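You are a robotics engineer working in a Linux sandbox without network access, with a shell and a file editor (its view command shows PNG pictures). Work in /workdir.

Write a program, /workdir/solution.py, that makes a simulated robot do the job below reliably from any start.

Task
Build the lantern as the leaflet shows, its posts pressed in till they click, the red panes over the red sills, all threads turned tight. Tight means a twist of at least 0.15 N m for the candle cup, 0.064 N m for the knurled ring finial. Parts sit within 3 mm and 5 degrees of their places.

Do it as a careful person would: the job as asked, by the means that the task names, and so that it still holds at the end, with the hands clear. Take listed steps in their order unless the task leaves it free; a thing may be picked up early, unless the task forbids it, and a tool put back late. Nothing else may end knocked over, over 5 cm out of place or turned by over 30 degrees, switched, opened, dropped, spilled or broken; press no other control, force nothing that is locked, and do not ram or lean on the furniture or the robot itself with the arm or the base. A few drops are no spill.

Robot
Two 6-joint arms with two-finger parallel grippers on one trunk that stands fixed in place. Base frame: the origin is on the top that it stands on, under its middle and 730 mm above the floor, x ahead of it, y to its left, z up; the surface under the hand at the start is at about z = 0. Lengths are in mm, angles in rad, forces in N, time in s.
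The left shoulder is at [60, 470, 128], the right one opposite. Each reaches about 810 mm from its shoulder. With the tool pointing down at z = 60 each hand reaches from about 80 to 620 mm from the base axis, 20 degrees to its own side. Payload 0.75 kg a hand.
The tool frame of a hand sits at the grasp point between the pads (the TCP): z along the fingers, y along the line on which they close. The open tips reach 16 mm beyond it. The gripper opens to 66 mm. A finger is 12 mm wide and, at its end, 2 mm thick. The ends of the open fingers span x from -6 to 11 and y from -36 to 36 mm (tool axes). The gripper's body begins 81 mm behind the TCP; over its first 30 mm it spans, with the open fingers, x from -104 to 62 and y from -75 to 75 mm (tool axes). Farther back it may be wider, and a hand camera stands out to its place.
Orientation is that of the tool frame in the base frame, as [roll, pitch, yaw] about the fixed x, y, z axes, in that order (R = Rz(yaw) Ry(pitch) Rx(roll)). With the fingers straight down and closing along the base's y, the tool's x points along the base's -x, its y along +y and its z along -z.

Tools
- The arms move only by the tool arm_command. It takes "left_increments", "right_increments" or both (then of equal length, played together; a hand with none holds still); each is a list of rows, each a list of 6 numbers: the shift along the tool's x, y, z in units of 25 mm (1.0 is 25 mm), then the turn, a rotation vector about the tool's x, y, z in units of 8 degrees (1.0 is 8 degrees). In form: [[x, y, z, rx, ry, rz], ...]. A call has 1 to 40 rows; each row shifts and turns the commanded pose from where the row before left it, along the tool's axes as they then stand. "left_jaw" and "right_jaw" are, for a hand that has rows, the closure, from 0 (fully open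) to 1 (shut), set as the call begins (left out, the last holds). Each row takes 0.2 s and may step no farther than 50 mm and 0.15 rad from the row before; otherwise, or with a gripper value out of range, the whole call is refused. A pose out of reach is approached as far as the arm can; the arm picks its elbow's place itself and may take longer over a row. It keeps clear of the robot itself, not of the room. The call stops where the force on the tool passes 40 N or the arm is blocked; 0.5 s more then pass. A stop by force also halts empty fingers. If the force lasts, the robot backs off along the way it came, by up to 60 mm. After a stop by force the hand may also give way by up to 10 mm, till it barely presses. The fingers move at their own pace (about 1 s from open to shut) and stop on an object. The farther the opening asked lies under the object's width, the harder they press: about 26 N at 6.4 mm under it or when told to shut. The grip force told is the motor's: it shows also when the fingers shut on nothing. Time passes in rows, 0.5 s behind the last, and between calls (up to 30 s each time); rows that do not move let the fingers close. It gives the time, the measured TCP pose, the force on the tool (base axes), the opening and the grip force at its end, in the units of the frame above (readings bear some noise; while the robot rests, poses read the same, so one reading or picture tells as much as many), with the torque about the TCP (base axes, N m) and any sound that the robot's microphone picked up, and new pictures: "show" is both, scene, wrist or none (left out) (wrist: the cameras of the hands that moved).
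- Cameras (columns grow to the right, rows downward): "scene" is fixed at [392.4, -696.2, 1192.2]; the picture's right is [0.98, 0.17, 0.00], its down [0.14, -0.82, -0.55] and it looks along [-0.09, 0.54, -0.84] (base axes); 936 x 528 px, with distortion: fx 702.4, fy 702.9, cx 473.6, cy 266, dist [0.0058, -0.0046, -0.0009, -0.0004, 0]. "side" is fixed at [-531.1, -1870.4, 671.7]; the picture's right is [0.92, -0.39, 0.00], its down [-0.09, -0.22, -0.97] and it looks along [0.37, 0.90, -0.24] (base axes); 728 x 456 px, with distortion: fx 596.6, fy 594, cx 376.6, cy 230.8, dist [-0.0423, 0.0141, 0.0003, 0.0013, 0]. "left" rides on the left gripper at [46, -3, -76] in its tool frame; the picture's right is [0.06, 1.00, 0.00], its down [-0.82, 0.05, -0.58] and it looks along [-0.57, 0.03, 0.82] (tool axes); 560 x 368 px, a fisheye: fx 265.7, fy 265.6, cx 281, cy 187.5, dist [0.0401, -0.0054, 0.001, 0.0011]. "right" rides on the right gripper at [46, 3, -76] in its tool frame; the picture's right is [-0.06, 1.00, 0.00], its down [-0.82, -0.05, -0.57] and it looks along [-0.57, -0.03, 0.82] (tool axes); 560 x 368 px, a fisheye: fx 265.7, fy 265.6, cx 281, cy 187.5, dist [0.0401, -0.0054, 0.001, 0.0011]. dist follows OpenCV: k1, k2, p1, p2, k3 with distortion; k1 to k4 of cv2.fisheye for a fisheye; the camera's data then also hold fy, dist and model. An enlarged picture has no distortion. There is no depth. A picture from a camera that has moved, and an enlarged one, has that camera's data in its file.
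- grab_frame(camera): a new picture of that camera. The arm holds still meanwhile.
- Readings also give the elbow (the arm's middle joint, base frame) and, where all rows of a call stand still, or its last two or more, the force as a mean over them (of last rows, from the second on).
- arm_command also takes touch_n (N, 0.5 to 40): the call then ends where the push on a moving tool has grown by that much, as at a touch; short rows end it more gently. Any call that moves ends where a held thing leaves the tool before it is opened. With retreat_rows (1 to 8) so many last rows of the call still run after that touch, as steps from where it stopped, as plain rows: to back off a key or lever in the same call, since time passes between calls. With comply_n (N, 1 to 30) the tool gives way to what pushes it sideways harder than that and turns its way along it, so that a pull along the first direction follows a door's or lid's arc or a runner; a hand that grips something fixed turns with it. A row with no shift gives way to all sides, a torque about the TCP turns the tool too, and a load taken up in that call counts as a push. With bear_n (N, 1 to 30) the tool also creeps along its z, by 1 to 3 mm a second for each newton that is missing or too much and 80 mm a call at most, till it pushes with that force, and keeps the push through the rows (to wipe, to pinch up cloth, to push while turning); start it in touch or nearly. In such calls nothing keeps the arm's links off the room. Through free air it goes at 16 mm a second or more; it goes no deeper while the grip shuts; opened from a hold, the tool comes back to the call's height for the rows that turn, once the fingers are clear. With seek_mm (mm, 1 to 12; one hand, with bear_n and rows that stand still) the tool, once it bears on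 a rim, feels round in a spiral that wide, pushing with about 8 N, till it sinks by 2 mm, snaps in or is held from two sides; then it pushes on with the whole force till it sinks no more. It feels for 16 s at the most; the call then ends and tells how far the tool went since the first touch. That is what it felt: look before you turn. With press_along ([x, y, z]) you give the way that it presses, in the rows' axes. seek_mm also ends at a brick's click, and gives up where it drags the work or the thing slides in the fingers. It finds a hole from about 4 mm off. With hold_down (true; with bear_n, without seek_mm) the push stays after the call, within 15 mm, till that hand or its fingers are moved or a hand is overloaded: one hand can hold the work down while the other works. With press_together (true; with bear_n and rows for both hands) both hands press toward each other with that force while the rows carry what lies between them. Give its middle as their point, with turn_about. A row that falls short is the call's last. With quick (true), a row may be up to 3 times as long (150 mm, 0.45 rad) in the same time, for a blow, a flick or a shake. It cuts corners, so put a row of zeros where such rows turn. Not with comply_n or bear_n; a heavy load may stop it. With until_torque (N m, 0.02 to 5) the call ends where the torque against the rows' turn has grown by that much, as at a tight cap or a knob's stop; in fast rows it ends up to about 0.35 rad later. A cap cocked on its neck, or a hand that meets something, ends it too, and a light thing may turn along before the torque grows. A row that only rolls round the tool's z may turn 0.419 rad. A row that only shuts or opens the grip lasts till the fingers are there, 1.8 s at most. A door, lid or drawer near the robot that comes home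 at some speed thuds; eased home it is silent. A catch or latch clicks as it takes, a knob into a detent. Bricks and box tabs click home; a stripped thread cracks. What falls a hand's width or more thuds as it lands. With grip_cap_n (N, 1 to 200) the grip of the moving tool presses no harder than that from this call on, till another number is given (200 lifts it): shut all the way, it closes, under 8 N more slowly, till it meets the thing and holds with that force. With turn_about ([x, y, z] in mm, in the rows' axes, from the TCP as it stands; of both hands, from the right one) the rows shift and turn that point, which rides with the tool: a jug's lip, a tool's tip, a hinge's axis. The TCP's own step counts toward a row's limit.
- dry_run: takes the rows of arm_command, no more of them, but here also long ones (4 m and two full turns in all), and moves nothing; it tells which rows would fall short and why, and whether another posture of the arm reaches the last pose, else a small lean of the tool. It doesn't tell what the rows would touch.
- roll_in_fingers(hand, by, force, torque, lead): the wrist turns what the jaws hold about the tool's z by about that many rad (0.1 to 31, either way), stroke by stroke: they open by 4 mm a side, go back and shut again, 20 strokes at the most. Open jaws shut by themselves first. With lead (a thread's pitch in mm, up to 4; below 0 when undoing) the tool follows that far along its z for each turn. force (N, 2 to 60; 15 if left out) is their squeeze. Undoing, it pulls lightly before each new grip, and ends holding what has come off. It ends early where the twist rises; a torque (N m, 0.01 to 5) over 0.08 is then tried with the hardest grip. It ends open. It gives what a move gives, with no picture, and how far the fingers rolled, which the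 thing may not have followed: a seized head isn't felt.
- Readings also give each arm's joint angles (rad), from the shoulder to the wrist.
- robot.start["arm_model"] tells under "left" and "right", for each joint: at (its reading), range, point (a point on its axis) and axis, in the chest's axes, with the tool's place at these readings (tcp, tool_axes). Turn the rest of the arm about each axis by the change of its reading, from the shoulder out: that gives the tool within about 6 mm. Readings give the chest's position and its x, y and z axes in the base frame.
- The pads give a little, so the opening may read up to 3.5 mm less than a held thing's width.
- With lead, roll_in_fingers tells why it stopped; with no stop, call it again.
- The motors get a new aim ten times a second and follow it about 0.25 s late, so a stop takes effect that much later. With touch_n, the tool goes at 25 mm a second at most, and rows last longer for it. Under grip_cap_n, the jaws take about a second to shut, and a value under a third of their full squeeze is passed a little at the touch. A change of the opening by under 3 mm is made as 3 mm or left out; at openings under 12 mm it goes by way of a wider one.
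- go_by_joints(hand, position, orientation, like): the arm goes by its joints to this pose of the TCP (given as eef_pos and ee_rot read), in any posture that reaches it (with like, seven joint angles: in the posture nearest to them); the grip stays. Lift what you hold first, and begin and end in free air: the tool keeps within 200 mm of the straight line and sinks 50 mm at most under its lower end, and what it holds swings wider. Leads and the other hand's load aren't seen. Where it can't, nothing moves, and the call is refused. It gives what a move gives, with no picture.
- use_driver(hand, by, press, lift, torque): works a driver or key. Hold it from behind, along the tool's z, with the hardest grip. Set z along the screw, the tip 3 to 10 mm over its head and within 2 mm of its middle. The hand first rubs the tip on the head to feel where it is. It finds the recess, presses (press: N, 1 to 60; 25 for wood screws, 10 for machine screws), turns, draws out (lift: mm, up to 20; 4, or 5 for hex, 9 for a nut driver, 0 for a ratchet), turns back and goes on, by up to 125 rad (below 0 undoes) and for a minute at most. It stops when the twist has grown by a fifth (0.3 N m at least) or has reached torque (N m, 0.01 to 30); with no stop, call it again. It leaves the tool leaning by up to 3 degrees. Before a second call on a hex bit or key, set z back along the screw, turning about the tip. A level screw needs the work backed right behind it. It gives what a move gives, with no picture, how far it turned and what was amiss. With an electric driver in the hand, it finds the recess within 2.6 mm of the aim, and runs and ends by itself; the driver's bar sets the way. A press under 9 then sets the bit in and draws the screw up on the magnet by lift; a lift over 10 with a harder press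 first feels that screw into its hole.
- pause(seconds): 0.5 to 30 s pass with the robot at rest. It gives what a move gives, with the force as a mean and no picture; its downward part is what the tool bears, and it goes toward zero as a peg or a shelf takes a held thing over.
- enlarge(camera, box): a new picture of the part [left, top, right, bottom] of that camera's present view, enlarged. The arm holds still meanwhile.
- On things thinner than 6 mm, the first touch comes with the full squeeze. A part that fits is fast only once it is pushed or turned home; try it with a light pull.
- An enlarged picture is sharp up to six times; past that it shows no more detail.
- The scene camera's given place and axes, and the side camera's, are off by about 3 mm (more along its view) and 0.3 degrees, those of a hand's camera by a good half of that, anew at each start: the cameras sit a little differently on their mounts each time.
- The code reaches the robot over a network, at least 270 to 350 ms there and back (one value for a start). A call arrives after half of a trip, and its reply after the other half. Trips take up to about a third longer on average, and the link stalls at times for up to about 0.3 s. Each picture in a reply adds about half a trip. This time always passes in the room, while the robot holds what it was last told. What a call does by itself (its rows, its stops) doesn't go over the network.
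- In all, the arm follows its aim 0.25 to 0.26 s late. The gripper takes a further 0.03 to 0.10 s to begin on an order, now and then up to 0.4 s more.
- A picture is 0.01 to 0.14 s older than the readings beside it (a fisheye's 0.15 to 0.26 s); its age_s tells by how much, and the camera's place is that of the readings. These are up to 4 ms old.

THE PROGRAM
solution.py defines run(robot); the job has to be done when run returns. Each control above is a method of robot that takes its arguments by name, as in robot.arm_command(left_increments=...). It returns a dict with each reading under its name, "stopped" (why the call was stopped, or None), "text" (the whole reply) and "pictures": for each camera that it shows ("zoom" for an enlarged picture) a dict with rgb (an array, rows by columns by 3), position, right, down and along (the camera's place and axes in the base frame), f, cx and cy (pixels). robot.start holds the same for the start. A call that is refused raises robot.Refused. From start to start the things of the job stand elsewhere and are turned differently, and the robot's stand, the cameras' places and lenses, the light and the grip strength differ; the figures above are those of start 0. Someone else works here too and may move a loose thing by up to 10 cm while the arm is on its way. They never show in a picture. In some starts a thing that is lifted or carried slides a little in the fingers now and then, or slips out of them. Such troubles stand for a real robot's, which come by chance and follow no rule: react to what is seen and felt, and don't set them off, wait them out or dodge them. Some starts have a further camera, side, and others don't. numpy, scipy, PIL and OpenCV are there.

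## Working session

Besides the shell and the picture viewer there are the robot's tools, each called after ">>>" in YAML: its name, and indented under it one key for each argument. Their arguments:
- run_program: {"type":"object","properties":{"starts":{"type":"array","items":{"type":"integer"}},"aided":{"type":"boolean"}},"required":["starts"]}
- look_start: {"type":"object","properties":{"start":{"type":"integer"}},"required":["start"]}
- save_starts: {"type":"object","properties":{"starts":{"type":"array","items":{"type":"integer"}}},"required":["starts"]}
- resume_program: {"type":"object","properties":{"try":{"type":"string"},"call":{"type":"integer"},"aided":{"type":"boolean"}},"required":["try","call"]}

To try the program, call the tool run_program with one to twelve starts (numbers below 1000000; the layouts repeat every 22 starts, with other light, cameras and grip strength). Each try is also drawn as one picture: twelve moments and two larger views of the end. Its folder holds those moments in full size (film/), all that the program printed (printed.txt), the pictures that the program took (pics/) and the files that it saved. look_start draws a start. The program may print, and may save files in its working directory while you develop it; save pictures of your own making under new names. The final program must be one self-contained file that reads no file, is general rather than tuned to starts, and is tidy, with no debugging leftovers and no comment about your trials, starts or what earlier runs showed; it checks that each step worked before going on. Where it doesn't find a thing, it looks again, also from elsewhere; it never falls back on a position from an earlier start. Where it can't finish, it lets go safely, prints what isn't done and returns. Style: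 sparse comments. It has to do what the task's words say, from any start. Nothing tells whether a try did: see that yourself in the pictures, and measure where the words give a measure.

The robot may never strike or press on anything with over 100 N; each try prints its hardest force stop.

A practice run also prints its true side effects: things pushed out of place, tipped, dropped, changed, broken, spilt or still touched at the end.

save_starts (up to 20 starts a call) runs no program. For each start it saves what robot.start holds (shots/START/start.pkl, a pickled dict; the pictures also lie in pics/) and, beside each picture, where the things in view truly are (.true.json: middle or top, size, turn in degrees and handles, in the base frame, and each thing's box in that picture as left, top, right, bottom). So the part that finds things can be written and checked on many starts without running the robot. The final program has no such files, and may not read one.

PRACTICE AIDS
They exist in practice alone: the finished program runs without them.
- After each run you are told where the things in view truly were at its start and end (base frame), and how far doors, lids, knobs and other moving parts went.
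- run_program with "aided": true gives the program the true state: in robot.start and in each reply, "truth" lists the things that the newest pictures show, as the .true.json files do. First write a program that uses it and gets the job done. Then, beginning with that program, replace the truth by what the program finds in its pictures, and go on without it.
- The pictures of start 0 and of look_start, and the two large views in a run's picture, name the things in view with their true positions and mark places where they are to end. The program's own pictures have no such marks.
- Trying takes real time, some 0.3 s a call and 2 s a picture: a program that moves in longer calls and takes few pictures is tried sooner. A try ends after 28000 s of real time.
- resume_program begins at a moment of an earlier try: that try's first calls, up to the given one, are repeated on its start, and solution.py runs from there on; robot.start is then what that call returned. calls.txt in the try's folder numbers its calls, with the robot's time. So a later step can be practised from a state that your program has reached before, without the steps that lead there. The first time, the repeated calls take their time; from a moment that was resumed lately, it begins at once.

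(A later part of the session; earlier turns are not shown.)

```bash
cd /workdir && cat src/f_kinds.py src/g_bench.py
```

```text
# ---------------------------------------------------------------- how each kind of part is gripped

UNFIT = 100.0


class Kind:
    """A kind of part: the tilts at which it may be laid down, and others at which it may be found.

    grips: (width, yaws, contacts, cost), where cost(lean, contact) rates a grip for placing."""

    def __init__(self, shape, turns, safe, likely, *grips, axis=EX):
        def ways(tilts, step):
            return [rz(yaw * DEG) @ rot(axis * tilt * DEG) for tilt in tilts
                    for yaw in range(0, 360 if tilt % 180 else 360 // turns, step)]

        self.shape, self.turns, self.grips = shape, pose(rz(around(turns))), []
        self.lies, self.rests = ways(safe, 45), ways(safe + likely, 15)
        for width, yaws, contacts, cost in grips:
            for yaw, lean in grid(yaws, range(-170, 181, 10)):
                for contact in contacts:
                    G = pose(down(yaw * DEG, lean * DEG), contact) @ shift(-PAD)
                    P, half = apply(inv(G), shape.points), EY * (width / 2 + 1)
                    if PALM.distance(P, 9).min() > 6 and min(FINGERS[0].distance(P - half, 9).min(),
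                                                             FINGERS[1].distance(P + half, 9).min()) > 0:
                        self.grips.append((G, width, cost(lean, contact)))


def prefer(value, best, low, high, rate):
    return rate * abs(value - best) if low <= value <= high else UNFIT


def on_axis(*heights):
    return [(0, 0, z) for z in heights]


POSTS = Kind(POST, 6, [90], [0, 75, 105], (18.4, [30], on_axis(102, 80, 56, 32),
             lambda lean, at: prefer(lean, 20, 0, 60, 0.1) + prefer(at[2], 102, 50, 110, 0.05)))
PANES = Kind(PANE, 2, [90], [0, 75], (2, [90], [(0, y, z) for y in (-12, 0, 12) for z in (91, 50, 15)],
                             lambda lean, at: prefer(lean, 10, -60, 60, 0.03) + prefer(at[2], 91, 80, 100, 0) + abs(at[1]) / 12),
             (58, [0], on_axis(90, 50, 15), lambda lean, at: 4 + prefer(lean, 20, -60, 70, 0.03) + prefer(at[2], 90, 80, 100, 0)), axis=EY)
CUPS = Kind(CUP, 24, [0], [46, 180], (44.4, [0], on_axis(22), lambda lean, at: prefer(lean, 10, -40, 50, 0.05)))
CANDLES = Kind(CANDLE, 24, [0, 90], [180], (36, [0], on_axis(32, 12),
                                          lambda lean, at: prefer(lean, 20, -60, 70, 0.04) + prefer(at[2], 32, 30, 40, 0)))
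RINGS = Kind(RING, 6, [0], [], (11.35, [0], [(0, SILL_CIRCLE, 6.5)], lambda lean, at: prefer(lean, 10, -40, 50, 0.05)),
             (11.35, [0], [(0, -SILL_CIRCLE, 6.5)], lambda lean, at: prefer(lean, 10, -40, 50, 0.05)))
DOMES = Kind(DOME, 6, [0], [8], (23.8, [0, 20, 40], on_axis(77), lambda lean, at: prefer(lean, 25, -30, 80, 0.04)))
FINIALS = Kind(FINIAL, 2, [0, 104], [], (24.2, range(0, 180, 30), on_axis(8), lambda lean, at: prefer(lean, 45, -30, 95, 0.03)),
               (28.4, [90], [(0, y, 28) for y in (-2, 2)], lambda lean, at: UNFIT))


# ---------------------------------------------------------------- the bench: what stands where, and ways round it

FAR, UNSEEN_HEIGHT = 45.0, 135.0
ROOM = blocks_shape(500, ((-900, 900), (-900, 900), (-80, -BOARD_TOP)), ((400, 500), (-900, 900), (-20, 1000)),
                    ((315, 400), (-900, 310), (290, 400)), ((-900, 900), (580, 680), (-20, 1000)),
                    ((-900, -192), (536, 600), (332, 384)),
                    [(x, y, z) for x, z in ((176, -10), (325, 262), (380, 262), (380, -10)) for y in (-235, 235)])
MAST = blocks_shape(500, np.vstack([polygon(58, 8), polygon(58, 8, 110), polygon(40, 8, 700, at=(-60, 0, 0))]))
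PEDESTAL = blocks_shape(500, np.vstack([polygon(108, 8, z) for z in (0, 20)]), ((-205, -70), (-50, 50), (0, 70)),
                        np.vstack([polygon(66, 8, z) for z in (0, 165)]))
SIGHT = polar(1, -17 * DEG)[[1, 2, 0]]


class Thing:
    """firm: it may serve as a landmark; sunk: how deep it stands in a rack; last: where it was lost; home: where it was taken."""

    def __init__(self, name, shape, T=None, kind=None, firm=False, sunk=0.0):
        self.name, self.shape, self.T, self.kind, self.firm, self.sunk = name, shape, T, kind, firm, sunk
        self.placed, self.last, self.home = False, None, None

    def lose(self):
        self.T, self.last, self.firm = None, self.centre, False

    @property
    def figure(self):
        """Its shape without what depends on how far it has been screwed."""
        return KNURL if self.shape is FINIAL else self.shape

    @property
    def centre(self):
        return apply(self.T, self.shape.middle)

    @property
    def corners(self):
        return apply(self.T, self.shape.corners)


def kit_at(T):
    """The board with the things that have set places on it."""
    things = [Thing('board', BOARD, T, firm=True), Thing('base', BASE, T @ pose(rz(30 * DEG)), firm=True)]
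    things += [Thing('post', POST, T @ pose(rz(30 * DEG), (x, y, 0)), POSTS, True, POST_RACK[4]) for x, y in POST_HOLES]
    return things + [Thing('pane', PANE, T @ pose(ry(-1.5 * DEG), (x, y, 0)), PANES, False, PANE_RACK[4]) for x, y in PANE_SLOTS]


def models(things):
    return [(t.shape, t.T) for t in things]


def find_kit(view):
    """Where the board lies."""
    starts = shift(grid((300, 400), (-70, 40, 150), [BOARD_TOP]))
    fits = [Fit(view, models(kit_at(T)), T, (40, 40, 3, 0.004, 0.004, 0.12), effort=0) for T in starts]
    T = max(fits, key=lambda fit: fit.score).T
    return Fit(view, models(kit_at(T)), T, (6, 6, 5, 0.005, 0.005, 0.015)).T


def fit_widely(view, things, frame, sigma, wider, others, enough):
    """A fit within sigma or, if that is poor and this clearly better, one within a wider spread."""
    fit = Fit(view, things, frame, sigma, others)
    if fit.count > 15 and fit.score < enough:
        wide = Fit(view, things, frame, wider, others)
        return wide if wide.score + wide.proof > fit.score + fit.proof + 0.12 else fit
    return fit


def strain(Q):
    """How awkward each posture is; endless beyond the joints' limits."""
    room = np.minimum(Q - JOINT_LOW, JOINT_HIGH - Q)
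    cost = 30 * (np.maximum(0.3 - room, 0) ** 2).sum(-1) + 0.6 * Q[..., 3] ** 2 + 0.3 * Q[..., 5] ** 2
    return np.where(room.min(-1) > 0, cost, np.inf)


def cheapest(bounds, price, most=np.inf):
    """The lowest price and its index; prices are dear to work out, and none lies under its bound."""
    best = most, None
    for i in np.argsort(bounds):
        if bounds[i] >= best[0]:
            break
        cost = price(i)
        best = (cost, i) if cost < best[0] else best
    return best


def arc(a, b):
    return norm((b - a) * [400, 500, 350, 120, 200, 80])


class Bench:
    def __init__(self, robot):
        self.robot, self.things, self.heard = robot, [], set()
        self.arms = [Arm(robot, name, self.heard) for name in ('left', 'right')]
        self.random = np.random.default_rng(0)

    def other(self, arm):
        return self.arms[arm is self.arms[0]]

    def free_arm(self, at):
        """The arm to look at a place with."""
        arm = self.arms[int(at[1] < 0)]
        return self.other(arm) if arm.held else arm

    def standing(self, but=()):
        """All things whose place is known; those in a hand go with it."""
        for arm in self.arms:
            if arm.held:
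                arm.held.T = arm.tool() @ arm.hold
        return [t for t in self.things if t.T is not None and t not in but]

    # ------------------------------------------------------------ looking

    def picture(self, arm, points=None):
        """A picture from a hand, enlarged round some points if they are given."""
        arm.lens.T = arm.tool() @ arm.camera_on_tool()
        if points is None:
            view = View(self.robot.grab_frame(camera=arm.name)['pictures'][arm.name])
        else:
            view = View(self.robot.enlarge(camera=arm.name, box=arm.lens.box(points))['pictures']['zoom'])
        view.T, view.arm = arm.lens.T, arm
        view.blockers = [(s, inv(view.T) @ T, 1.5) for s, T in arm.parts()[3:] + self.other(arm).parts()]
        return view

    def look(self, arm, points=None, marks=None):
        """A picture whose camera has been placed by the things that stand firm in it."""
        view = self.picture(arm, points)
        marks = marks or [t for t in self.standing() if t.firm]
        frame, spread, others = shift(arm.tool()[:3, 3]), 1.5 * arm.spread(), models(self.standing(marks))
        fit = fit_widely(view, models(marks), frame, spread, 2 * spread, others, 0.6 if points is None else 0.75)
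        view.placed = fit.sound and fit.count > 40
        view.cov = carry(fit.cov if view.placed else spread, frame, np.eye(4))
        if view.placed:
            view.T = inv(fit.M) @ view.T
            arm.learn(view.T, fit.info)
        return view

    def vantage(self, arm, points, distance=220, rise=60 * DEG, company=None, shun=(), doubt=np.eye(3)):
        """Takes a hand's camera to where it sees these points well, if it is not at such a place already.

        It avoids looking from the side of the places in shun, or along a direction in which doubt passes 1."""
        centre = points.mean(0)
        yaw, lean, far = grid(np.arange(-90, 91, 15) * DEG, np.arange(-60, 91, 15) * DEG, (0.85, 1, 1.25, 1.6)).T
        T = pose(down(yaw + heading(centre - arm.chain.shoulder), lean), centre)
        Q = np.vstack([arm.q, arm.solve(T @ shift(-arm.mount[:3, 3] - distance * far[:, None] * SIGHT))])
        eyes = apply(arm.tool(Q), arm.mount[:3, 3])
        sight = unit(centre - eyes)
        bounds = strain(Q) + 3 * np.abs(np.log(norm(centre - eyes) / distance)) + arc(arm.q, Q) / 400
        bounds += 10 * (np.arcsin(-sight[:, 2]) - rise) ** 2
        bounds += sum(8 * np.maximum(np.abs(sight @ unit(centre - eye)) - 0.6, 0) for eye in shun)
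        bounds -= 3 * np.log(np.minimum((sight @ np.linalg.inv(doubt) * sight).sum(1), 1))
        if any(t.T is None for t in self.things):
            bounds[arm.tool(Q)[:, 2, 3] < UNSEEN_HEIGHT] = np.inf
        bounds[0] += -1 if sight[0] @ arm.tool()[:3, :3] @ SIGHT > np.cos(13 * DEG) else np.inf
        screens = self.other(arm).parts() + models(t for t in self.standing() if norm(t.centre - centre) > 1)

        def price(i):
            if self.clearance(arm, Q[i], company=company).min() < (16 if i == 0 else 22):
                return np.inf
            hidden = [s.hides(apply(inv(U), eyes[i]), apply(inv(U), points), -1) for s, U in screens]
            return bounds[i] + 6 * np.any(hidden, 0).mean()

        best = cheapest(bounds, price)[1]
        if best is None:
            raise Trouble('no place to look from')
        if best:
            self.travel(arm, Q[best], jaw=None if arm.held else JAW)

    # ------------------------------------------------------------ keeping clear

    def clearance(self, arm, Q, opening=None, but=(), company=None, laden=True):
        """The room round the arm at each set of joint angles; company stands in for the other arm."""
        Q, other = np.reshape(Q, (-1, 6)), self.other(arm)
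        parts = arm.parts(Q, opening) + ([(arm.held.shape, arm.tool(Q) @ arm.hold)] if arm.held and laden else [])
        P = np.concatenate([apply(T, shape.points) for shape, T in parts], 1)
        berth = np.repeat([12, 10, 5, 0, 0, 0][:len(parts)], [len(shape.points) for shape, T in parts])
        hand = berth < 10
        least = UPPER_ARM.distance(apply(inv(parts[0][1]), P[:, hand]).reshape(-1, 3), FAR).reshape(len(Q), -1).min(1)
        obstacles = models(self.standing([*but, arm.held, other.held])) + [(ROOM, self.things[0].T), (MAST, np.eye(4))]
        obstacles += [(PEDESTAL, a.foot) for a in self.arms]
        for shape, T in obstacles + (other.bulk() if company is None else company):
            near = norm(P - apply(T, shape.middle)) < norm(shape.high - shape.middle) + FAR
            near &= hand | (shape is not PEDESTAL)
            if near.any():
                d = np.full(near.shape, 2 * FAR)
                d[near] = shape.distance(apply(inv(T), P[near]), FAR + 12)
                least = np.minimum(least, (d - berth * (1 + 6 * hand * (shape is PEDESTAL))).min(1))
        return np.minimum(least, FAR)

    def route(self, arm, goal, opening=None, margin=20):
        """A path of joint angles from here to the goal that keeps clear of everything, or None."""
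        ends = np.array([arm.q, goal])
        openings = {arm.opening, arm.opening if opening is None else opening}

        def room(Q):
            return np.min([self.clearance(arm, Q, o) for o in openings], 0)

        tips, tight = arm.tool(ends)[:, :3, 3], room(ends)

        def free(a, b):
            Q = np.linspace(a, b, int(arc(a, b) / 16) + 2)
            for part in (Q[2::5], Q):
                needed = (tight - 1.5 + 0.15 * norm(arm.tool(part)[:, None, :3, 3] - tips)).min(1)
                if len(part) and (room(part) < np.minimum(margin, needed)).any():
                    return False
            return True

        if free(*ends):
            return [goal]
        trees = [[[ends[0]]], [[ends[1]]]]
        for attempt in range(160):
            tree, rest = trees[attempt % 2], trees[1 - attempt % 2]
            branch = tree[self.random.integers(len(tree))] if attempt > 20 else tree[0]
            wide = min(1.0, attempt // 2 / 20)
            rise = shift(EZ * self.random.uniform(40, 110)) @ arm.tool(branch[-1])
            via = arm.solve(rise) + wide * self.random.normal(size=6) * [0.25, 0.15, 0.25, 0.2, 0.3, 0.4]
            via = np.clip(via, JOINT_LOW, JOINT_HIGH)
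            if free(branch[-1], via):
                tree.append(branch + [via])
                for other in sorted(rest, key=lambda b: arc(b[-1], via))[:3]:
                    if free(via, other[-1]):
                        path = tree[-1] + other[::-1]
                        return (path[::-1] if attempt % 2 else path)[1:]

    def travel(self, arm, goal, jaw=None, insist=True):
        """Takes an arm through free air to these joint angles; the other one makes way if it has to."""
        other = self.other(arm)
        arm.bias = np.eye(4)
        path = self.route(arm, goal, jaw)
        if path is None and insist:
            self.park(other)
            path = self.route(arm, goal, jaw) or self.route(arm, goal, jaw, 8)
        if path is None:
            raise Trouble('no clear way for the %s arm' % arm.name)
        arm.follow(path, jaw=jaw)

    def park(self, arm):
        at = np.array([350, np.sign(arm.chain.shoulder[1]) * 340, 270])
        goal = arm.solve(pose(down(heading(at - arm.chain.shoulder), 15 * DEG), at))
        if arc(arm.q, goal) > 40:
            self.travel(arm, goal, insist=False)

    def make_way(self, arm, Q):
        """Parks the other arm if it is where this one is going to be."""
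        other = self.other(arm)
        if self.clearance(other, other.q, company=[p for q in Q for p in arm.bulk(q)]).min() < 16:
            self.park(other)
```

```bash
cd /workdir && cat src/h_find.py src/i_hands.py
```

```text
# ---------------------------------------------------------------- finding loose parts

CELL = 90.0
CELLS = grid(np.arange(30, 650, CELL), np.arange(-585, 650, CELL), [18])
LOOKOUTS = np.array([(440, 420, 0), (250, 440, 0), (170, 290, 0), (200, 70, 0), (170, -120, 0), (190, -350, 0),
                     (420, -330, 0), (400, -60, 0), (400, 140, 0), (420, 560, 0), (300, -520, 0), (60, 100, 0)], float)


def slide_scores(view, shape, T, slides, spread):
    """How well a shape's outline fits, in its poorer directions above all, at each of many shifts."""
    size = norm(shape.high - shape.low) * view.scale(T[:3, 3])
    P, D, weight = outline(view, shape, T, (), max(3, size / 16), bare=True)
    uv, _, normal = normals(view, P, D)
    slant = heading(normal)
    slopes = np.array([view.project(P + e) - view.project(P - e) for e in (EX, EY)], np.float32) / 2
    u, v = np.moveaxis((uv + 0.5).astype(np.float32) + np.tensordot(slides[:, :2].astype(np.float32), slopes, 1), -1, 0)
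    u, v = np.clip(u, 0, view.size[0] - 1).astype(int), np.clip(v, 0, view.size[1] - 1).astype(int)
    met = edge_maps(view, spread)[np.round(slant * 8 / np.pi).astype(int) % 8, v, u] / 100
    sectors = weight[:, None] * np.cos(slant[:, None] - around(4) / 2) ** 8
    return np.sqrt(np.maximum(met @ (sectors / (sectors.sum(0) + 1)), 0)).mean(1) ** 2


class Finder(Bench):
    def ground(self, p):
        """The height of what a thing at p would lie on."""
        return BOARD_TOP * (np.abs(apply(inv(self.things[0].T), p)[..., :2]) < BOARD.high[:2]).all(-1)

    def screens(self, but=()):
        """All known solids that may stand between a camera and the table."""
        fixed = [(ROOM, self.things[0].T), (MAST, np.eye(4))] + [(PEDESTAL, a.foot) for a in self.arms]
        return models(self.standing(but)) + fixed

    def in_sight(self, view, P, but=()):
        eye = view.T[:3, 3]
        seen = view.inside(view.project(P), 6) & (unit(P - eye) @ view.T[:3, 2] > 0.4) & (norm(P - eye) < 560)
        for shape, T in self.screens(but) + [(s, view.T @ U) for s, U, _ in view.blockers]:
            if seen.any():
                seen[seen] = ~shape.hides(apply(inv(T), eye), apply(inv(T), P[seen]), 0)
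        return seen

    def lying_way(self, thing, R, at, ground):
        """The pose in which a thing rests, turned by R, with its middle over a point."""
        return pose(R, np.r_[(at - R @ thing.shape.middle)[:2], ground - (thing.shape.corners @ R[2]).min()])

    def guesses(self, view, thing, places=CELLS, width=CELL):
        """Fits of a thing in a picture, within squares round some places; the best first."""
        shape, found = thing.shape, []
        size = norm(shape.high - shape.low)
        for at in places:
            step = max(size / 40, 2.2 / view.scale(at))
            slides = grid(*[np.arange(-width / 2, width / 2, step)] * 2, [0])
            slides = slides[self.in_sight(view, at + slides, [thing])]
            spread = next((s for s in (2.5, 4, 6) if step * view.scale(at) < s), 10)
            for ground in np.unique(self.ground(at + slides)):
                some = slides[self.ground(at + slides) == ground]
                for R in thing.kind.rests:
                    T = self.lying_way(thing, R, at, ground)
                    scores = slide_scores(view, shape, T, some, spread)
                    found.append((scores.max(), shift(some[scores.argmax()]) @ T))
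        fits, others = [], self.screens([thing])
        for _, T in sorted(found, key=lambda f: -f[0])[:60]:
            frame = shift(apply(T, shape.middle))
            if len(fits) < 12 and sum(norm(f.frame[:3, 3] - frame[:3, 3]) < size / 2 for f in fits) < 4:
                fits.append(Fit(view, [(shape, T)], frame, (3, 3, 3, 0.1, 0.1, 0.12), others, effort=0))
        return sorted((f for f in fits if f.count > 15), key=lambda f: -f.proof)

    def closer(self, arm, thing, T):
        """The best fit of a thing near pose T in an enlarged picture."""
        at = apply(T, thing.shape.middle)
        view = self.picture(arm, at + 1.3 * (apply(T, thing.shape.corners) - at))
        return next(iter(self.guesses(view, thing, [at], 30)), None)

    def hunches(self, arm, view, thing):
        """Likely finds of a thing in a hand's picture that also stand up in enlarged ones."""
        tried, found = [], []
        for guess in self.guesses(view, thing):
            at = apply(guess.T, thing.shape.middle)
            if guess.proof > 0.33 and len(tried) < 2 and all(norm(at - p) > 20 for p in tried):
                tried.append(at)
                fit = self.closer(arm, thing, guess.T)
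                if fit and fit.proof > 0.4:
                    found.append((thing, fit))
        return found

    def confirm(self, arm, thing, hunch):
        """Accepts a find if it is borne out from another side."""
        corners = apply(hunch.T, thing.shape.corners)
        if any(t.kind and norm(t.centre - corners.mean(0)) < 25 for t in self.standing()):
            return
        self.vantage(arm, corners, 240, 55 * DEG, shun=[hunch.view.T[:3, 3]])
        self.look(arm)
        fit = self.closer(arm, thing, hunch.T)
        if fit and fit.proof > max(0.4, 0.94 - hunch.proof):
            thing.T, thing.sunk = fit.T, 0.0

    def search(self, things, near=None):
        """Looks over the table from one place after another till these things are found."""
        lookouts = LOOKOUTS if near is None else np.vstack([near * [1, 1, 0], LOOKOUTS[np.argsort(norm(LOOKOUTS - near))]])
        for rise in (75 * DEG, 50 * DEG):
            for at in lookouts:
                missing = [thing for thing in things if thing.T is None]
                if not missing:
                    return
                arm = self.free_arm(at)
                with suppress(Trouble):
                    self.vantage(arm, polygon(60, 8, 20, at=at), 290, rise)
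                    view = self.look(arm)
                    hunches = [hunch for thing in missing for hunch in self.hunches(arm, view, thing)]
                    for thing, hunch in sorted(hunches, key=lambda h: -h[1].proof):
                        if thing.T is None:
                            self.confirm(arm, thing, hunch)


# ---------------------------------------------------------------- taking and placing

STANDOFF, LIFT, HOVER, THIN = 45.0, 24.0, 14.0, 5.0
SLIP = np.array([2.5, 1, 2.5, 0.015, 0.045, 0.015])


def spare(width):
    return min(width + 18, JAW)


class Seat:
    """Where a part belongs on its carrier, in any of some poses.

    Coming down, the part meets it at height depth, is caught below height entry, and is let go at height drop or lower."""

    def __init__(self, carrier, local, depth=0.0, entry=0.0, width=20.0, within=1.0, drop=0.0):
        self.carrier, self.local, self.width, self.within = carrier, local, width, within
        self.depth, self.entry, self.drop, self.rise = depth, entry, drop, depth + HOVER - drop
        self.final, self.part = carrier.placed, None

    @property
    def poses(self):
        return self.carrier.T @ self.local

    def mouth(self, more=0.0):
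        """Points round the place where the part goes in."""
        r = self.width + more
        return self.poses[0][:3, 3] + np.vstack([polygon(r, 6, self.depth + z) for z in (1 - 0.4 * more, 0.5 * r + 10)])

    def error(self, T):
        """How far pose T is from the nearest of the seat's; a round part may be turned any way."""
        errors = gap(self.poses, T)
        return errors[norm(errors[:, 3:]).argmin()] * [1, 1, 1, 1, 1, len(self.local) <= 6]

    def nearest(self, T):
        return moved(T, -self.error(T))

    def has_caught(self, T):
        error = self.error(T)
        return error[2] < self.entry and norm(error[:2]) < 4 and norm(error[3:]) < 8 * DEG


class Hands(Finder):
    def lantern(self):
        return [t for t in self.things if t.placed]

    def stations(self, arm, tools, rise):
        """Joint angles for coming in along the fingers, gripping and lifting, and how awkward they are."""
        Q = arm.solve(np.stack([tools @ shift(-EZ * d) for d in (STANDOFF, STANDOFF / 2, 0)]
                               + [shift(EZ * h) @ tools for h in (rise / 2, rise)], -3))
        smooth = np.abs(np.diff(Q, axis=-2)).max((-1, -2)) < 0.7
        return Q, np.where(smooth, strain(Q).max(-1), np.inf)

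    def best_turn(self, arm, thing, tools, width, rise, least=0.5):
        Q, bounds = self.stations(arm, tools, rise)

        def price(i):
            room = self.clearance(arm, Q[i, 2], spare(width), [thing], [], False)[0]
            if room > least:
                room = min(room, self.clearance(arm, Q[i], spare(width), [thing], [], False).min())
            return bounds[i] + 12 / (room - least + 1.5) if room > least else np.inf
        return cheapest(bounds, price)

    def plan(self, thing, seat, most=UNFIT):
        """The cost of the arm and grip that best serve a thing both where it lies and at a seat, and that choice."""
        kind, choices = thing.kind, []
        lowered = shift(EZ * seat.drop) @ seat.poses
        for arm in self.arms:
            for G, width, cost in kind.grips:
                cost = cost if seat.final else min(0.3 * cost, 2)
                if cost < UNFIT:
                    ends = (thing.T @ kind.turns @ G, width, thing.sunk + LIFT), (lowered @ G, width, seat.rise)
                    bound = cost + sum(self.stations(arm, e[0], e[2])[1].min() for e in ends)
                    choices.append([bound, cost, arm, G, width, ends])

        def price(i):
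            _, cost, arm, G, width, ends = choices[i]
            there, turn = self.best_turn(arm, thing, *ends[0])
            choices[i][3] = None if turn is None else kind.turns[turn] @ G
            return np.inf if turn is None else cost + there + self.best_turn(arm, thing, *ends[1])[0]

        cost, best = cheapest([c[0] for c in choices], price, most)
        return cost, best is not None and choices[best][2:5]

    def refit(self, thing, view, sigma, shape=None):
        return Fit(view, [(shape or thing.shape, thing.T)], shift(thing.centre), sigma, models(self.standing([thing])))

    def approach(self, thing, arm, G, width):
        """Brings the open fingers close before a thing, measuring it on the way."""
        Q = self.stations(arm, thing.T @ G, thing.sunk + LIFT)[0]
        self.make_way(arm, Q)
        self.travel(arm, Q[0], jaw=spare(width))
        thing.firm = False
        for back, sigma in ((STANDOFF, 4), (18, 1.5)):
            if back < STANDOFF:
                arm.slide(thing.T @ G @ shift(-EZ * back))
            fit = self.refit(thing, self.look(arm), sigma * np.array([1, 1, 0.7, 0.01, 0.01, 0.02]))
            if not fit.sound and (width > THIN or fit.score < 0.5):
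                thing.lose()
                raise Trouble('the %s is not where it was' % thing.name)
            thing.T = fit.T
            if norm(gap(arm.tool(), thing.T @ G @ shift(-EZ * back))[:3]) > 4:
                arm.slide(thing.T @ G @ shift(-EZ * back))

    def take(self, thing, arm, G, width):
        self.approach(thing, arm, G, width)
        arm.slide(thing.T @ G, pace=6)
        arm.settle(thing.T @ G, within=(1.5, 1.5, 1.5 * DEG), tries=3)
        arm.grip(0)
        if abs(arm.opening - width + 1.5) > 4 or arm.opening < 0.3:
            thing.lose()
            raise Trouble('the fingers missed the %s' % thing.name)
        board = self.things[0]
        thing.home = Seat(board, inv(board.T) @ thing.T @ thing.kind.turns, thing.sunk, thing.sunk - 3, 30)
        miss = gap(np.eye(4), inv(thing.T @ G @ shift(PAD)) @ arm.tool() @ shift(PAD)) * [1, 0, 1, 0, 1, 0]
        arm.held, arm.hold, arm.least_opening = thing, inv(G @ motion(shift(PAD), miss)), max(arm.opening - 5, 0.3)
        arm.slide(shift(EZ * (thing.sunk + LIFT)) @ arm.tool(), pace=8)
        self.inspect(arm)

    def slip(self, arm, share=1.0):
        """The covariance of a slip in the fingers, along the held thing's axes."""
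        return carry(share * SLIP, shift(PAD), arm.hold)

    def gauge(self, arm, view, noise):
        """Corrects the held thing's pose by a picture that may be off by noise; tells whether it was seen."""
        others, T, doubt = models(self.standing([arm.held])), arm.held.T, arm.hold_doubt + noise
        fit = fit_widely(view, [(arm.held.shape, T)], T, doubt, doubt + self.slip(arm, 3), others, 0.75)
        if fit.sound:
            gain = np.eye(6) - noise @ fit.prior
            arm.hold = arm.hold @ motion(np.eye(4), gain @ fit.x)
            arm.hold_doubt = gain @ noise + gain @ fit.cov @ gain.T
        return fit.sound

    def inspect(self, arm, marks=None):
        """Measures the held thing afresh in the hand's own picture, unless that shows only its edge."""
        view, arm.hold_doubt = self.look(arm, marks=marks), self.slip(arm)
        if arm.opening > THIN:
            self.gauge(arm, view, covariance(np.repeat([0.3, 0.003], 3)))
        arm.hold_doubt += carry(2 * view.cov, np.eye(4), arm.tool() @ arm.hold) + covariance(np.repeat([1, 0.005], 3))

    def watch(self, arm, seat):
        """Measures the held thing from the other hand, which goes round to a side that settles what is in doubt."""
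        other, T, shun = self.other(arm), arm.tool() @ arm.hold, []
        arm.hold_doubt += covariance(np.repeat([0.25, 0.002], 3))
        doubt = T[:3, :3] @ arm.hold_doubt[:3, :3] @ T[:3, :3].T / (0.7 * seat.within) ** 2
        Q = self.stations(arm, shift(EZ * seat.drop) @ seat.nearest(T) @ inv(arm.hold), seat.rise)[0]
        company = [part for q in (arm.q, *Q[::2]) for part in arm.bulk(q)]
        for attempt in range(3):
            self.vantage(other, seat.mouth(), 190 + seat.width, 30 * DEG, company, shun, doubt)
            view = self.look(other, seat.mouth(35), seat.final and self.lantern())
            shun.append(view.T[:3, 3])
            sight, skew = pose(pointing(T[:3, 3] - shun[-1]), T[:3, 3]), 0.8 / seat.width
            if view.placed and self.gauge(arm, view, carry([0.25, 0.25, 4, skew, skew, 0.002], sight, T)):
                return arm.tool() @ arm.hold
        raise Trouble('the %s cannot be seen at its place' % arm.held.name)

    def bring(self, arm, seat):
        """Takes the held thing over its seat; gives the pose chosen for it."""
        tools = shift(EZ * seat.drop) @ seat.poses @ inv(arm.hold)
        turn = self.best_turn(arm, arm.held, tools, arm.opening, seat.rise, -2)[1]
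        if turn is None:
            raise Trouble('the %s cannot be put in as it is held' % arm.held.name)
        Q = self.stations(arm, tools[turn], seat.rise)[0]
        self.make_way(arm, Q)
        self.travel(arm, Q[-1])
        return seat.poses[turn]

    def line_up(self, arm, seat, point):
        """Steers the held thing, by eye, to just over a point that is given from its seat."""
        self.inspect(arm, seat.final and self.lantern())
        for attempt in range(9):
            T, before, lax = self.watch(arm, seat), arm.q, max(attempt / 3, 1)
            error, fall = seat.error(T) - np.r_[point, 0, 0, 0], arm.jacobian(arm.hold[:3, 3])[:, 1]
            aside = norm(error[:2] - fall[:2] / fall[2] * error[2])
            if aside > lax * seat.within or not 1 < error[2] < 8 or norm(error[3:]) > lax * 1.2 * DEG:
                if error[2] < 0.5:
                    arm.slide(shift(EZ * (5 - error[2])) @ arm.tool(), pace=6)
                goal = shift(point) @ seat.nearest(T) @ inv(arm.hold)
                if error[2] > 10 or aside > 8:
                    arm.slide(shift(EZ * 6) @ goal, pace=6)
                arm.settle(goal, arm.hold[:3, 3], above=4, within=(0.6 * seat.within, 1.8, 0.7 * DEG))
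            if arm.q is before and np.linalg.eigvalsh(arm.hold_doubt[:3, :3])[-1] < (lax * seat.within) ** 2:
                return
        raise Trouble('the %s cannot be lined up' % arm.held.name)

    def enters(self, arm, seat):
        """Dips the thing that has been lined up, and tells whether its seat has taken it."""
        for excess, tolerance in ((3, np.inf), (1.5, seat.within)):
            error = seat.error(arm.tool() @ arm.hold)
            if error[2] > seat.entry - 0.3 and norm(error[:2]) < tolerance:
                arm.dip(error[2] - seat.entry + excess)
        arm.hold_doubt += self.slip(arm, 0.3)
        T = self.watch(arm, seat)
        if seat.has_caught(T) and seat.entry > 40:
            arm.slide(shift(EZ * (seat.entry - 22)) @ seat.nearest(T) @ inv(arm.hold), pace=5, free=False)
            arm.hold_doubt += self.slip(arm, 0.3)
            T = shift(EZ * 12) @ self.watch(arm, seat)
        return seat.has_caught(T)

    def insert(self, arm, seat):
        """Starts the held thing into its seat; where it sticks, it is raised and tried a little to one side."""
        self.bring(arm, seat)
        for attempt in range(6):
            self.line_up(arm, seat, polar(min(0.4 * attempt, 1.2), 2.4 * attempt, seat.depth))
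            hovering = arm.tool()
            with suppress(Trouble):
                if self.enters(arm, seat):
                    return
            arm.slide(hovering, pace=6, free=False)
        raise Trouble('the %s does not go in' % arm.held.name)

    def lower(self, arm, seat):
        """Guides a thing that has entered its seat down, as far as the fingers have room."""
        T = arm.tool() @ arm.hold
        heights = np.linspace(seat.error(T)[2], 0.5, 30)
        tools = shift(EZ * heights[:, None]) @ seat.nearest(T) @ inv(arm.hold)
        room = self.clearance(arm, arm.solve(tools), spare(arm.opening), laden=False)
        last = np.cumprod((room > 2.5) | (heights >= min(seat.drop, heights[0])) | (not seat.drop)).sum() - 1
        if heights[0] - heights[last] > 1.5:
            arm.slide(tools[last], pace=5, free=False)

    def release(self, arm):
        thing = arm.held
        thing.T, thing.sunk, arm.held = arm.tool() @ arm.hold, 0.0, None
        return thing

    def let_go(self, arm, seat):
        seat.part = self.release(arm)
        seat.part.sunk = seat.depth
        arm.grip(spare(arm.opening))

    def withdraw(self, arm):
        ends = arm.tool() @ shift(np.outer(np.arange(5, STANDOFF + 1, 5), -EZ))
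        arm.slide(ends[max(np.cumprod(within_limits(arm.solve(ends), 0.08)).sum() - 1, 0)])

    def set_down(self, arm, seat):
        if seat.depth:
            self.insert(arm, seat)
            self.lower(arm, seat)
        else:
            goal = self.bring(arm, seat)
            for height, pace in ((6, 6), (0, 3)):
                self.inspect(arm)
                arm.slide(shift(EZ * height) @ goal @ inv(arm.hold), pace)
            arm.settle(goal @ inv(arm.hold), within=(2, 1, 2 * DEG), tries=2)
        self.let_go(arm, seat)
        self.withdraw(arm)

    def plan_past(self, coming, *job):
        """The plan for a time when some more things will be standing."""
        present = self.things
        self.things = [*present, *coming]
        result = self.plan(*job)
        self.things = present
        return result

    def roomy_spots(self, thing, coming=()):
        spots = grid(np.arange(120, 500, 30), np.arange(-420, 450, 30), [30])
        solids = [(shape, T) for shape, T in self.screens([thing]) + models(coming) if shape not in (ROOM, BOARD)]
        room = np.min([shape.distance(apply(inv(T), spots), 200) for shape, T in solids], 0)
        rim = polygon(norm(thing.shape.high - thing.shape.middle) + 10, 8)
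        level = np.ptp([self.ground(spots + step) for step in rim], axis=0) == 0
        return spots[np.argsort(norm(spots - [200, 0, 0]) / 8 - np.minimum(room, 110) * level)[:4]]

    def stop_at(self, thing, at, ways):
        board, poses = self.things[0], [self.lying_way(thing, R, at, self.ground(at)) @ thing.kind.turns for R in ways]
        return Seat(board, inv(board.T) @ np.vstack(poses))

    def lay_out(self, thing, seat, coming=()):
        """Lays a thing down in a roomy place, so that it can be taken in a grip that serves its seat."""
        T, best = thing.T, (UNFIT, None, None)
        for at in self.roomy_spots(thing, coming):
            for R in thing.kind.lies:
                stop = self.stop_at(thing, at, [R])
                thing.T = stop.poses[0]
                later, choice = self.plan_past(coming, thing, seat, best[0])
                thing.T = T
                if choice:
                    first, choice = self.plan(thing, stop, best[0] - later)
                    best = (first + later, choice, stop) if choice else best
            if best[1]:
                self.take(thing, *best[1])
                return self.set_down(best[1][0], best[2])
        raise Trouble('no way to grip the %s' % thing.name)

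    def put_aside(self, arm):
        """Puts the held thing back where it came from, or else on any free spot."""
        thing = arm.held
        for stop in [thing.home] + [self.stop_at(thing, at, thing.kind.lies) for at in self.roomy_spots(thing)]:
            with suppress(Trouble):
                return self.set_down(arm, stop)
            self.free(arm)
            if not arm.held:
                return

    def free(self, arm):
        """After a mishap: finds out whether the hand still holds its part, and backs an empty one away."""
        if arm.held:
            with suppress(Trouble):
                arm.grip(0)
            arm.least_opening = max(arm.opening - 5, 0.3)
            if arm.opening < 0.3:
                self.release(arm).lose()
        if not arm.held and (arm.opening < JAW - 1 or self.clearance(arm, arm.q)[0] < 12):
            with suppress(Trouble):
                arm.grip(spare(arm.opening))
                self.withdraw(arm)
```

```bash
cd /workdir && cat src/j_job.py
```

```text
# ---------------------------------------------------------------- threads

SQUEEZE, STEP = 20, 0.28


class Spanner:
    """Screws a round part down with the fingers, stroke by stroke."""

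    def __init__(self, job, seat, height, width):
        self.job, self.seat, self.thing, self.height, self.width = job, seat, seat.part, height, width
        options = []
        for arm in job.arms:
            yaws = heading(self.thing.centre - arm.chain.shoulder) + np.linspace(2.4, -2.4, 49)
            for lean in np.arange(0, 61, 10) * DEG:
                Q, before = (arm.solve(self.tools(yaws, lean) @ shift(-EZ * back)) for back in (0, 25))
                fine = (strain(Q) < 5) & within_limits(before)
                fine &= job.clearance(arm, Q, spare(width), [self.thing], []) > 1.5
                runs = np.split(np.arange(len(yaws)), np.flatnonzero(np.diff(fine)) + 1)
                options += [(np.ptp(yaws[r]) - 1.5 * lean, arm, lean, yaws[r]) for r in runs if fine[r[0]] and len(r) > 6]
        if not options:
            raise Trouble('no room to turn the %s' % self.thing.name)
        self.arm, self.lean, yaws = max(options, key=lambda o: o[0])[1:]
        self.yaws, self.yaw = np.linspace(yaws[0], yaws[-1], round(np.ptp(yaws) / STEP) + 1), yaws[0]
        job.make_way(self.arm, self.arm.solve(self.tools(self.yaws, self.lean)))
        job.travel(self.arm, self.arm.solve(self.tools(self.yaw, self.lean) @ shift(-EZ * 25)), jaw=spare(width))
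        self.measure(2)
        self.arm.slide(self.tools(self.yaw, self.lean), pace=8)

    def tools(self, yaws, lean):
        return pose(down(yaws, lean), apply(self.thing.T, EZ * self.height)) @ shift(-PAD * [0.6, 1, 1])

    def measure(self, sigma=1.0):
        """How high the part stands over its seat."""
        job = self.job
        view = job.look(self.arm, marks=job.lantern())
        fit = job.refit(self.thing, view, [0.7 * sigma, 0.7 * sigma, sigma, 0.01, 0.01, 0.01], self.thing.figure)
        if not (view.placed and fit.sound):
            raise Trouble('the %s is not where it was' % self.thing.name)
        self.thing.T = fit.T
        return self.seat.error(fit.T)[2]

    def twist(self, reply):
        """The twist that the arm feels about the part's axis."""
        lever = (self.arm.tool()[:3, 3] - self.thing.centre) / 1000
        return (reply[self.arm.name + '_torque'] + np.cross(lever, reply[self.arm.name + '_contact_force']))[2]

    def feel(self):
        return np.mean([self.twist(self.job.robot.pause(seconds=0.5)) for _ in range(3)])

    def swing(self, yaw, sink=0.0):
        yaws = np.linspace(self.yaw, yaw, int(abs(yaw - self.yaw) / 0.08) + 2)[1:]
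        path, self.yaw = self.arm.solve(shift(-EZ * sink) @ self.tools(yaws, self.lean)), yaw
        self.arm.follow(path, 38 - 10 * self.lean * bool(sink), free=not sink)
        return self.twist(self.arm.reply)

    def stroke(self, limits):
        """Turns the part step by step, till the twist passes its limit or the fingers slide off; gives the steps made."""
        self.arm.settle(self.tools(self.yaw, self.lean), within=(1, 1.5, 1.5 * DEG), tries=3)
        self.arm.grip(0, SQUEEZE)
        if self.arm.opening < self.width - 4:
            raise Trouble('the fingers missed the %s' % self.thing.name)
        for step in range(1, len(self.yaws)):
            if self.swing(self.yaws[step], 2.5) > limits[step] and self.feel() > limits[step]:
                return step
            if self.arm.opening < self.width - 4:
                return step
        return len(self.yaws)

    def tighten(self, twist):
        """Turns till the part, down on its seat, twice meets the hand with this twist, or the fingers only slip."""
        yaws = np.linspace(self.yaws[1], self.yaws[-1], 6)
        idle = np.polyval(np.polyfit(yaws, [self.swing(yaw) for yaw in yaws], 2 * bool(self.lean)), self.yaws)
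        lowest, in_vain, stops = np.inf, 0.0, 0
        while in_vain < 9:
            self.swing(self.yaws[0])
            height = self.measure()
            if height < lowest - 0.4:
                lowest, in_vain = height, 0.0
            steps = self.stroke(idle + twist)
            self.arm.grip(spare(self.width))
            in_vain, stops = in_vain + max(STEP * (steps - 1), 1.5), (stops + 1) * (steps < len(self.yaws))
            if stops > 1 and steps < 4 and height < 1.5:
                break
        self.job.withdraw(self.arm)
        return height < 1.5


# ---------------------------------------------------------------- the job

LANTERN = blocks_shape(500, np.vstack([polygon(r, 6, z) for r, z in ((89, 0), (80, 140), (50, 165), (15, 195))]))


def upright(turns, at, yaw=0.0):
    return pose(rz(yaw + around(turns)), at)


class Job(Hands):
    def __init__(self, robot):
        super().__init__(robot)
        self.loose = [Thing(name, kind.shape, None, kind) for name, kind in (
            ('dome', DOMES), ('crown ring', RINGS), ('candle', CANDLES), ('candle cup', CUPS), ('finial', FINIALS))]
        self.finial, self.base, self.first_red = self.loose[-1], None, None

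    def survey(self):
        """Finds the board, in the scene's picture or else in a hand's, and then the loose parts."""
        scene = View(self.robot.grab_frame(camera='scene')['pictures']['scene'])
        scene.blockers = [(s, inv(scene.T) @ T, 8) for arm in self.arms for s, T in arm.parts()]
        for source in (None, *self.arms):
            for arm in self.arms:
                arm.forget()
            T = find_kit(self.picture(source) if source else scene)
            self.things = kit_at(pose(rz(heading(T[:3, 0])), [T[0, 3], T[1, 3], BOARD_TOP])) + self.loose
            if all([self.look(arm).placed for arm in self.arms]):
                self.base = self.things[1]
                self.base.placed = True
                return self.search(self.loose)
        raise Trouble('the kit is nowhere to be seen')

    def redness(self, patches, normal, rise):
        """How red each patch, (thing, points on it), is; seen from where its face shows."""
        points = [apply(thing.T, P) for thing, P in patches]
        readings, arm, shun = [[] for _ in patches], self.free_arm(np.mean(points, (0, 1))), []
        for attempt in range(4):
            self.vantage(arm, np.vstack(points), 280, rise, shun=shun)
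            view = self.look(arm)
            shun.append(view.T[:3, 3])
            for (thing, _), P, found in zip(patches, points, readings):
                facing = np.abs(unit(P - view.T[:3, 3]) @ thing.T[:3, :3] @ normal) > 0.25
                u, v = np.rint(view.project(P[self.in_sight(view, P, [thing]) & facing])).astype(int).T
                found += list(np.log((view.rgb[v, u, 0] + 10.0) / (view.rgb[v, u, 1] + 10.0)))
            values = np.array([np.median(found) if len(found) > 5 else np.nan for found in readings])
            if np.diff(np.sort(values))[2] > 0.15 and np.isfinite(values).all():
                break
        return np.nan_to_num(values, nan=np.nanmean(values))

    def sort_panes(self):
        panes = [t for t in self.things if t.kind is PANES]
        red = self.redness([(t, grid([-2], range(-20, 21, 8), range(40, 95, 8))) for t in panes], EX, 45 * DEG)
        for pane, rank in zip(panes, np.argsort(np.argsort(red))):
            pane.name = 'red pane' if rank > 2 else 'brass pane'

    def sort_sills(self):
        top = grid(SILL_CIRCLE + np.array([-2, 0, 2]), range(-15, 16, 5), [SILL_TOP])
        red = self.redness([(self.base, top @ rz(a + 30 * DEG).T) for a in around(6)], EZ, 55 * DEG)
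        self.first_red = int(red[1::2].sum() > red[::2].sum())

    def track(self, arm):
        """Finds the base anew, since it stands loose on the board; what is built on it goes along."""
        built, shun = self.lantern(), []
        for spread in (4, 8, 40, 40):
            if shun:
                self.vantage(arm, self.base.corners, 300, 55 * DEG, shun=shun[1:])
            view = self.look(arm, marks=[t for t in self.standing(built) if t.firm])
            shun.append(view.T[:3, 3])
            cov = covariance((spread, spread, 0.5, 0.003, 0.003, spread / 130))
            fit = Fit(view, models(built), self.base.T, cov + carry(2 * view.cov, np.eye(4), self.base.T),
                      models(self.standing(built)))
            if fit.sound and fit.count > 80:
                x = cov @ fit.prior @ fit.x * [1, 1, 0, 0, 0, 1]
                level = motion(self.base.T, x * (norm(x * [1, 1, 1, 1, 1, 100]) > 2.5))
                for thing in built:
                    thing.T = level @ thing.T
                return
        raise Trouble('the base is nowhere to be seen')

    def face_wick(self, candle):
        """Makes sure which end of the candle has the wick."""
        arm = self.free_arm(candle.centre)
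        self.vantage(arm, candle.corners, 200, 60 * DEG)
        self.look(arm)
        view, ends = self.picture(arm, candle.centre + 1.5 * (candle.corners - candle.centre)), []
        for T in (candle.T, candle.T @ pose(rx(np.pi), 2 * CANDLE.middle)):
            T = Fit(view, [(CANDLE, T)], shift(candle.centre), (3, 3, 3, 0.06, 0.06, 0.06)).T
            wick = Fit(view, [(WICK, T)], shift(apply(T, EZ * 48)), np.repeat([0.6, 0.05], 3), search=False, effort=0)
            ends.append((wick.score if wick.count > 2 else 0.45, T))
        candle.T = max(ends, key=lambda end: end[0])[1]

    # ------------------------------------------------------------ one part

    def sight_in(self, thing, seat, arm=None, shun=()):
        """Looks whether a thing stands in or near a seat, and notes its pose if so; an arm that is named stays put."""
        T = seat.poses[0] if thing.T is None else seat.nearest(thing.T)
        corners, middle = apply(T, thing.shape.corners), apply(T, thing.shape.middle)
        if not arm:
            arm = self.free_arm(middle)
            self.vantage(arm, corners, 260, 45 * DEG, shun=shun)
        view = self.look(arm, np.vstack([corners, seat.mouth(30)]), seat.final and self.lantern())
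        others = models(self.standing([thing]))
        fit = Fit(view, [(thing.figure, T)], shift(middle), (1.5, 1.5, 5, 0.025, 0.025, 0.03), others)
        if view.placed and fit.sound:
            sight = unit(middle - view.T[:3, 3])  # a picture tells little about the place along it
            thing.T = shift(-sight * np.clip(sight[:2] @ fit.x[:2] / (sight[:2] @ sight[:2] + 0.1), -4, 4)) @ fit.T
            thing.sunk = max(seat.depth - seat.error(thing.T)[2], 0)
        return view.placed and fit.sound

    def recover_part(self, part, seat):
        """Finds a lost part: it may have fallen into its seat, or back into its rack, or lie on the table."""
        for place in (seat, part.home):
            if part.last is not None and place and norm((place.poses[0][:3, 3] - part.last)[:2]) < 30:
                if self.sight_in(part, place):
                    seat.part = part if seat.has_caught(part.T) else None
                    return
        self.search([part], part.last)

    def fetch(self, parts, seat):
        """Gets the handiest of some like parts into a hand."""
        if parts[0].kind is CANDLES and (parts[0].T[2, 2] < 0.9 or parts[0].last is not None):
            self.face_wick(parts[0])
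        for attempt in range(2):
            best = UNFIT, None, None
            for part in parts:
                cost, choice = self.plan(part, seat, best[0])
                best = (cost, choice, part) if choice else best
            if best[1]:
                return self.take(best[2], *best[1])
            self.lay_out(parts[0], seat)
        raise Trouble('no way to grip the %s' % parts[0].name)

    def verify(self, arm, seat):
        """Checks that the part sits in its seat, first from where this hand's camera is."""
        part, middle, shun = seat.part, shift(seat.part.shape.middle), []
        for watcher in (arm, None, None):
            seen = self.sight_in(part, seat, watcher, shun)
            error = gap(seat.nearest(part.T) @ middle, part.T @ middle)
            if seen and norm(error[:3]) < 2.3 and norm(error[3:]) < 3.5 * DEG:
                part.T, part.placed, part.firm = seat.nearest(part.T), True, True
                return
            shun.append((watcher or self.free_arm(part.centre)).lens.T[:3, 3])
        if part.kind not in (CUPS, FINIALS, POSTS):
            seat.part = None
        raise Trouble('the %s does not sit in its place' % part.name)

    def mount(self, name, seat, finish):
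        parts = [t for t in self.things if t.name == name and not t.placed]
        for part in parts:
            if part.T is None and not seat.part:
                self.recover_part(part, seat)
        arm = None
        if not seat.part:
            parts = [part for part in parts if part.T is not None]
            if not parts:
                raise Trouble('the %s is nowhere to be seen' % name)
            if not self.holder():
                self.fetch(parts, seat)
            arm = self.holder()
            self.heard.clear()
            self.insert(arm, seat)
            if arm.held.kind in (CUPS, FINIALS):
                arm.dip(2)
            else:
                self.lower(arm, seat)
            self.let_go(arm, seat)
        elif not self.sight_in(seat.part, seat) or not seat.has_caught(seat.part.T):
            seat.part.lose()
            seat.part = None
            raise Trouble('the %s has left its place' % name)
        watcher = finish(arm, seat)
        self.verify(watcher, seat)
        with suppress(Trouble):
            self.track(watcher)

    def holder(self):
        return next((arm for arm in self.arms if arm.held), None)

    # Each finish takes the hand that has just let go, if any, and gives the arm best placed to check the result.

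    def leave(self, arm, seat):
        if not arm:
            return self.free_arm(seat.part.centre)
        self.withdraw(arm)
        return self.other(arm)

    def press_home(self, arm, seat):
        """Takes a post by its pin, so that the fingertips bear on its shoulder, and presses till it clicks."""
        post, height = seat.part, POST_SHOULDER + 8.0
        post.T = seat.nearest(post.T)
        if not arm:
            choice = self.plan(post, seat)[1]
            if not choice:
                raise Trouble('no room to press the post')
            arm = choice[0]
            self.approach(post, *choice)
        tool = arm.tool()
        R = down(heading(tool[:3, 1]) - np.pi / 2, min(np.arccos(-tool[2, 2]), 30 * DEG))
        for attempt in range(6):
            if 'snap' in self.heard:
                break
            tool = pose(R, apply(seat.nearest(post.T), EZ * height)) @ shift(-PAD)
            if attempt:
                self.look(arm, marks=self.lantern())
            arm.slide(tool, pace=8)
            arm.settle(tool, within=(1, 1, 1.5 * DEG))
            arm.grip(0)
            if 2.5 < arm.opening < 8:
                self.bear_down(arm)
            else:
                height += 2 if arm.opening > 8 else -2
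            arm.grip(32)
        self.withdraw(arm)
        if 'snap' not in self.heard:
            raise Trouble('the post has not clicked')
        return self.other(arm)

    def bear_down(self, arm):
        start = arm.tool()[:3, 3]
        with suppress(Trouble):
            for force in range(6, 35, 4):
                if 'snap' in self.heard or norm(arm.tool()[:3, 3] - start) > 8 or arm.opening < 2:
                    break
                arm.follow([arm.q], push=-EZ * force)
        arm.follow([arm.q], free=False)

    def screw_down(self, arm, seat):
        self.leave(arm, seat)
        height, width, twist = (22, 44.4, 0.2) if seat.part.kind is CUPS else (9, 24.2, 0.1)
        spanner = Spanner(self, seat, height, width)
        if not spanner.tighten(twist):
            seat.part = None
            raise Trouble('the %s does not screw down' % spanner.thing.name)
        return spanner.arm

    # ------------------------------------------------------------ all parts

    def finial_seat(self):
        return Seat(self.base, upright(24, EZ * (DOME_SEAT + DOME_NECK)), DOME_STUD - DOME_NECK, 6.9, 14, 0.7)

    def ready_finial(self):
        """Moves the finial away while there is room, if the lantern would later be in the way of the hand."""
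        seat, coming = self.finial_seat(), [Thing('lantern', LANTERN, self.base.T)]
        if self.holder():
            self.put_aside(self.holder())
        self.search([self.finial], self.finial.last)
        if self.finial.T is not None and not self.plan_past(coming, self.finial, seat, 14)[1]:
            self.lay_out(self.finial, seat, coming)

    def steps(self):
        """The leaflet's steps: the part, its seat, and what is left to do once it is in."""
        base, left = self.base, self.arms[0].chain.shoulder
        yield 'candle cup', Seat(base, upright(24, EZ * CUP_FOOT), STUD_TOP - CUP_FOOT, 5.8, 24, 0.7), self.screw_down
        yield 'candle', Seat(base, upright(24, EZ * (CUP_FOOT + 14)), 16, 12, 24), self.leave
        for a in sorted(around(6), key=lambda a: -norm(apply(base.T, polar(POST_CIRCLE, a)) - left)):
            yield 'post', Seat(base, upright(6, polar(POST_CIRCLE, a, POST_FOOT)), SOCKET_TOP - POST_FOOT, 8.5, 12, 1.4), self.press_home
        self.persist(self.sort_sills)
        for k in sorted(range(6), key=lambda k: -abs(base.T[:3, :3] @ polar(1, (k * 60 + 30) * DEG) @ [1, 1.7, 0])):
            a = (k * 60 + 30) * DEG
            seat = Seat(base, upright(2, polar(SILL_CIRCLE, a, SILL_TOP), a), POST_FOOT + POST_LENGTH - SILL_TOP, 98, 34, 0.8, 28)
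            yield 'red pane' if k % 2 == self.first_red else 'brass pane', seat, self.leave
        yield 'crown ring', Seat(base, upright(6, EZ * RING_SEAT), 9, 5, 70), self.leave
        yield 'dome', Seat(base, upright(6, EZ * DOME_SEAT), DOME_PLATE, 3.5, 70), self.leave
        yield 'finial', self.finial_seat(), self.screw_down

    def persist(self, task, *details, tries=6):
        """Tries a task again after each mishap; a grip that has failed twice is given up."""
        for attempt in range(tries):
            try:
                if attempt:
                    self.track(self.free_arm(self.base.centre))
                    if attempt % 2 == 0 and self.holder():
                        self.put_aside(self.holder())
                return task(*details)
            except (Trouble, self.robot.Refused) as mishap:
                trouble = Trouble(mishap)
                for arm in self.arms:
                    self.free(arm)
        raise trouble

    def prepare(self):
        self.survey()
        self.persist(self.sort_panes)
        self.persist(self.track, self.arms[1])
        with suppress(Trouble):
            self.persist(self.ready_finial, tries=3)

    def build(self):
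        self.prepare()
        for step in self.steps():
            self.persist(self.mount, *step)

    def stand_back(self):
        for arm in self.arms:
            with suppress(Trouble):
                if arm.held:
                    self.put_aside(arm)
                self.park(arm)


def run(robot):
    job = Job(robot)
    try:
        job.build()
        print('The lantern is built.')
    except Trouble as trouble:
        left = [thing.name for thing in job.things or job.loose if thing.kind and not thing.placed]
        print('Not finished: %s. Not in place: %s.' % (trouble, ', '.join(left)))
    finally:
        job.stand_back()
```

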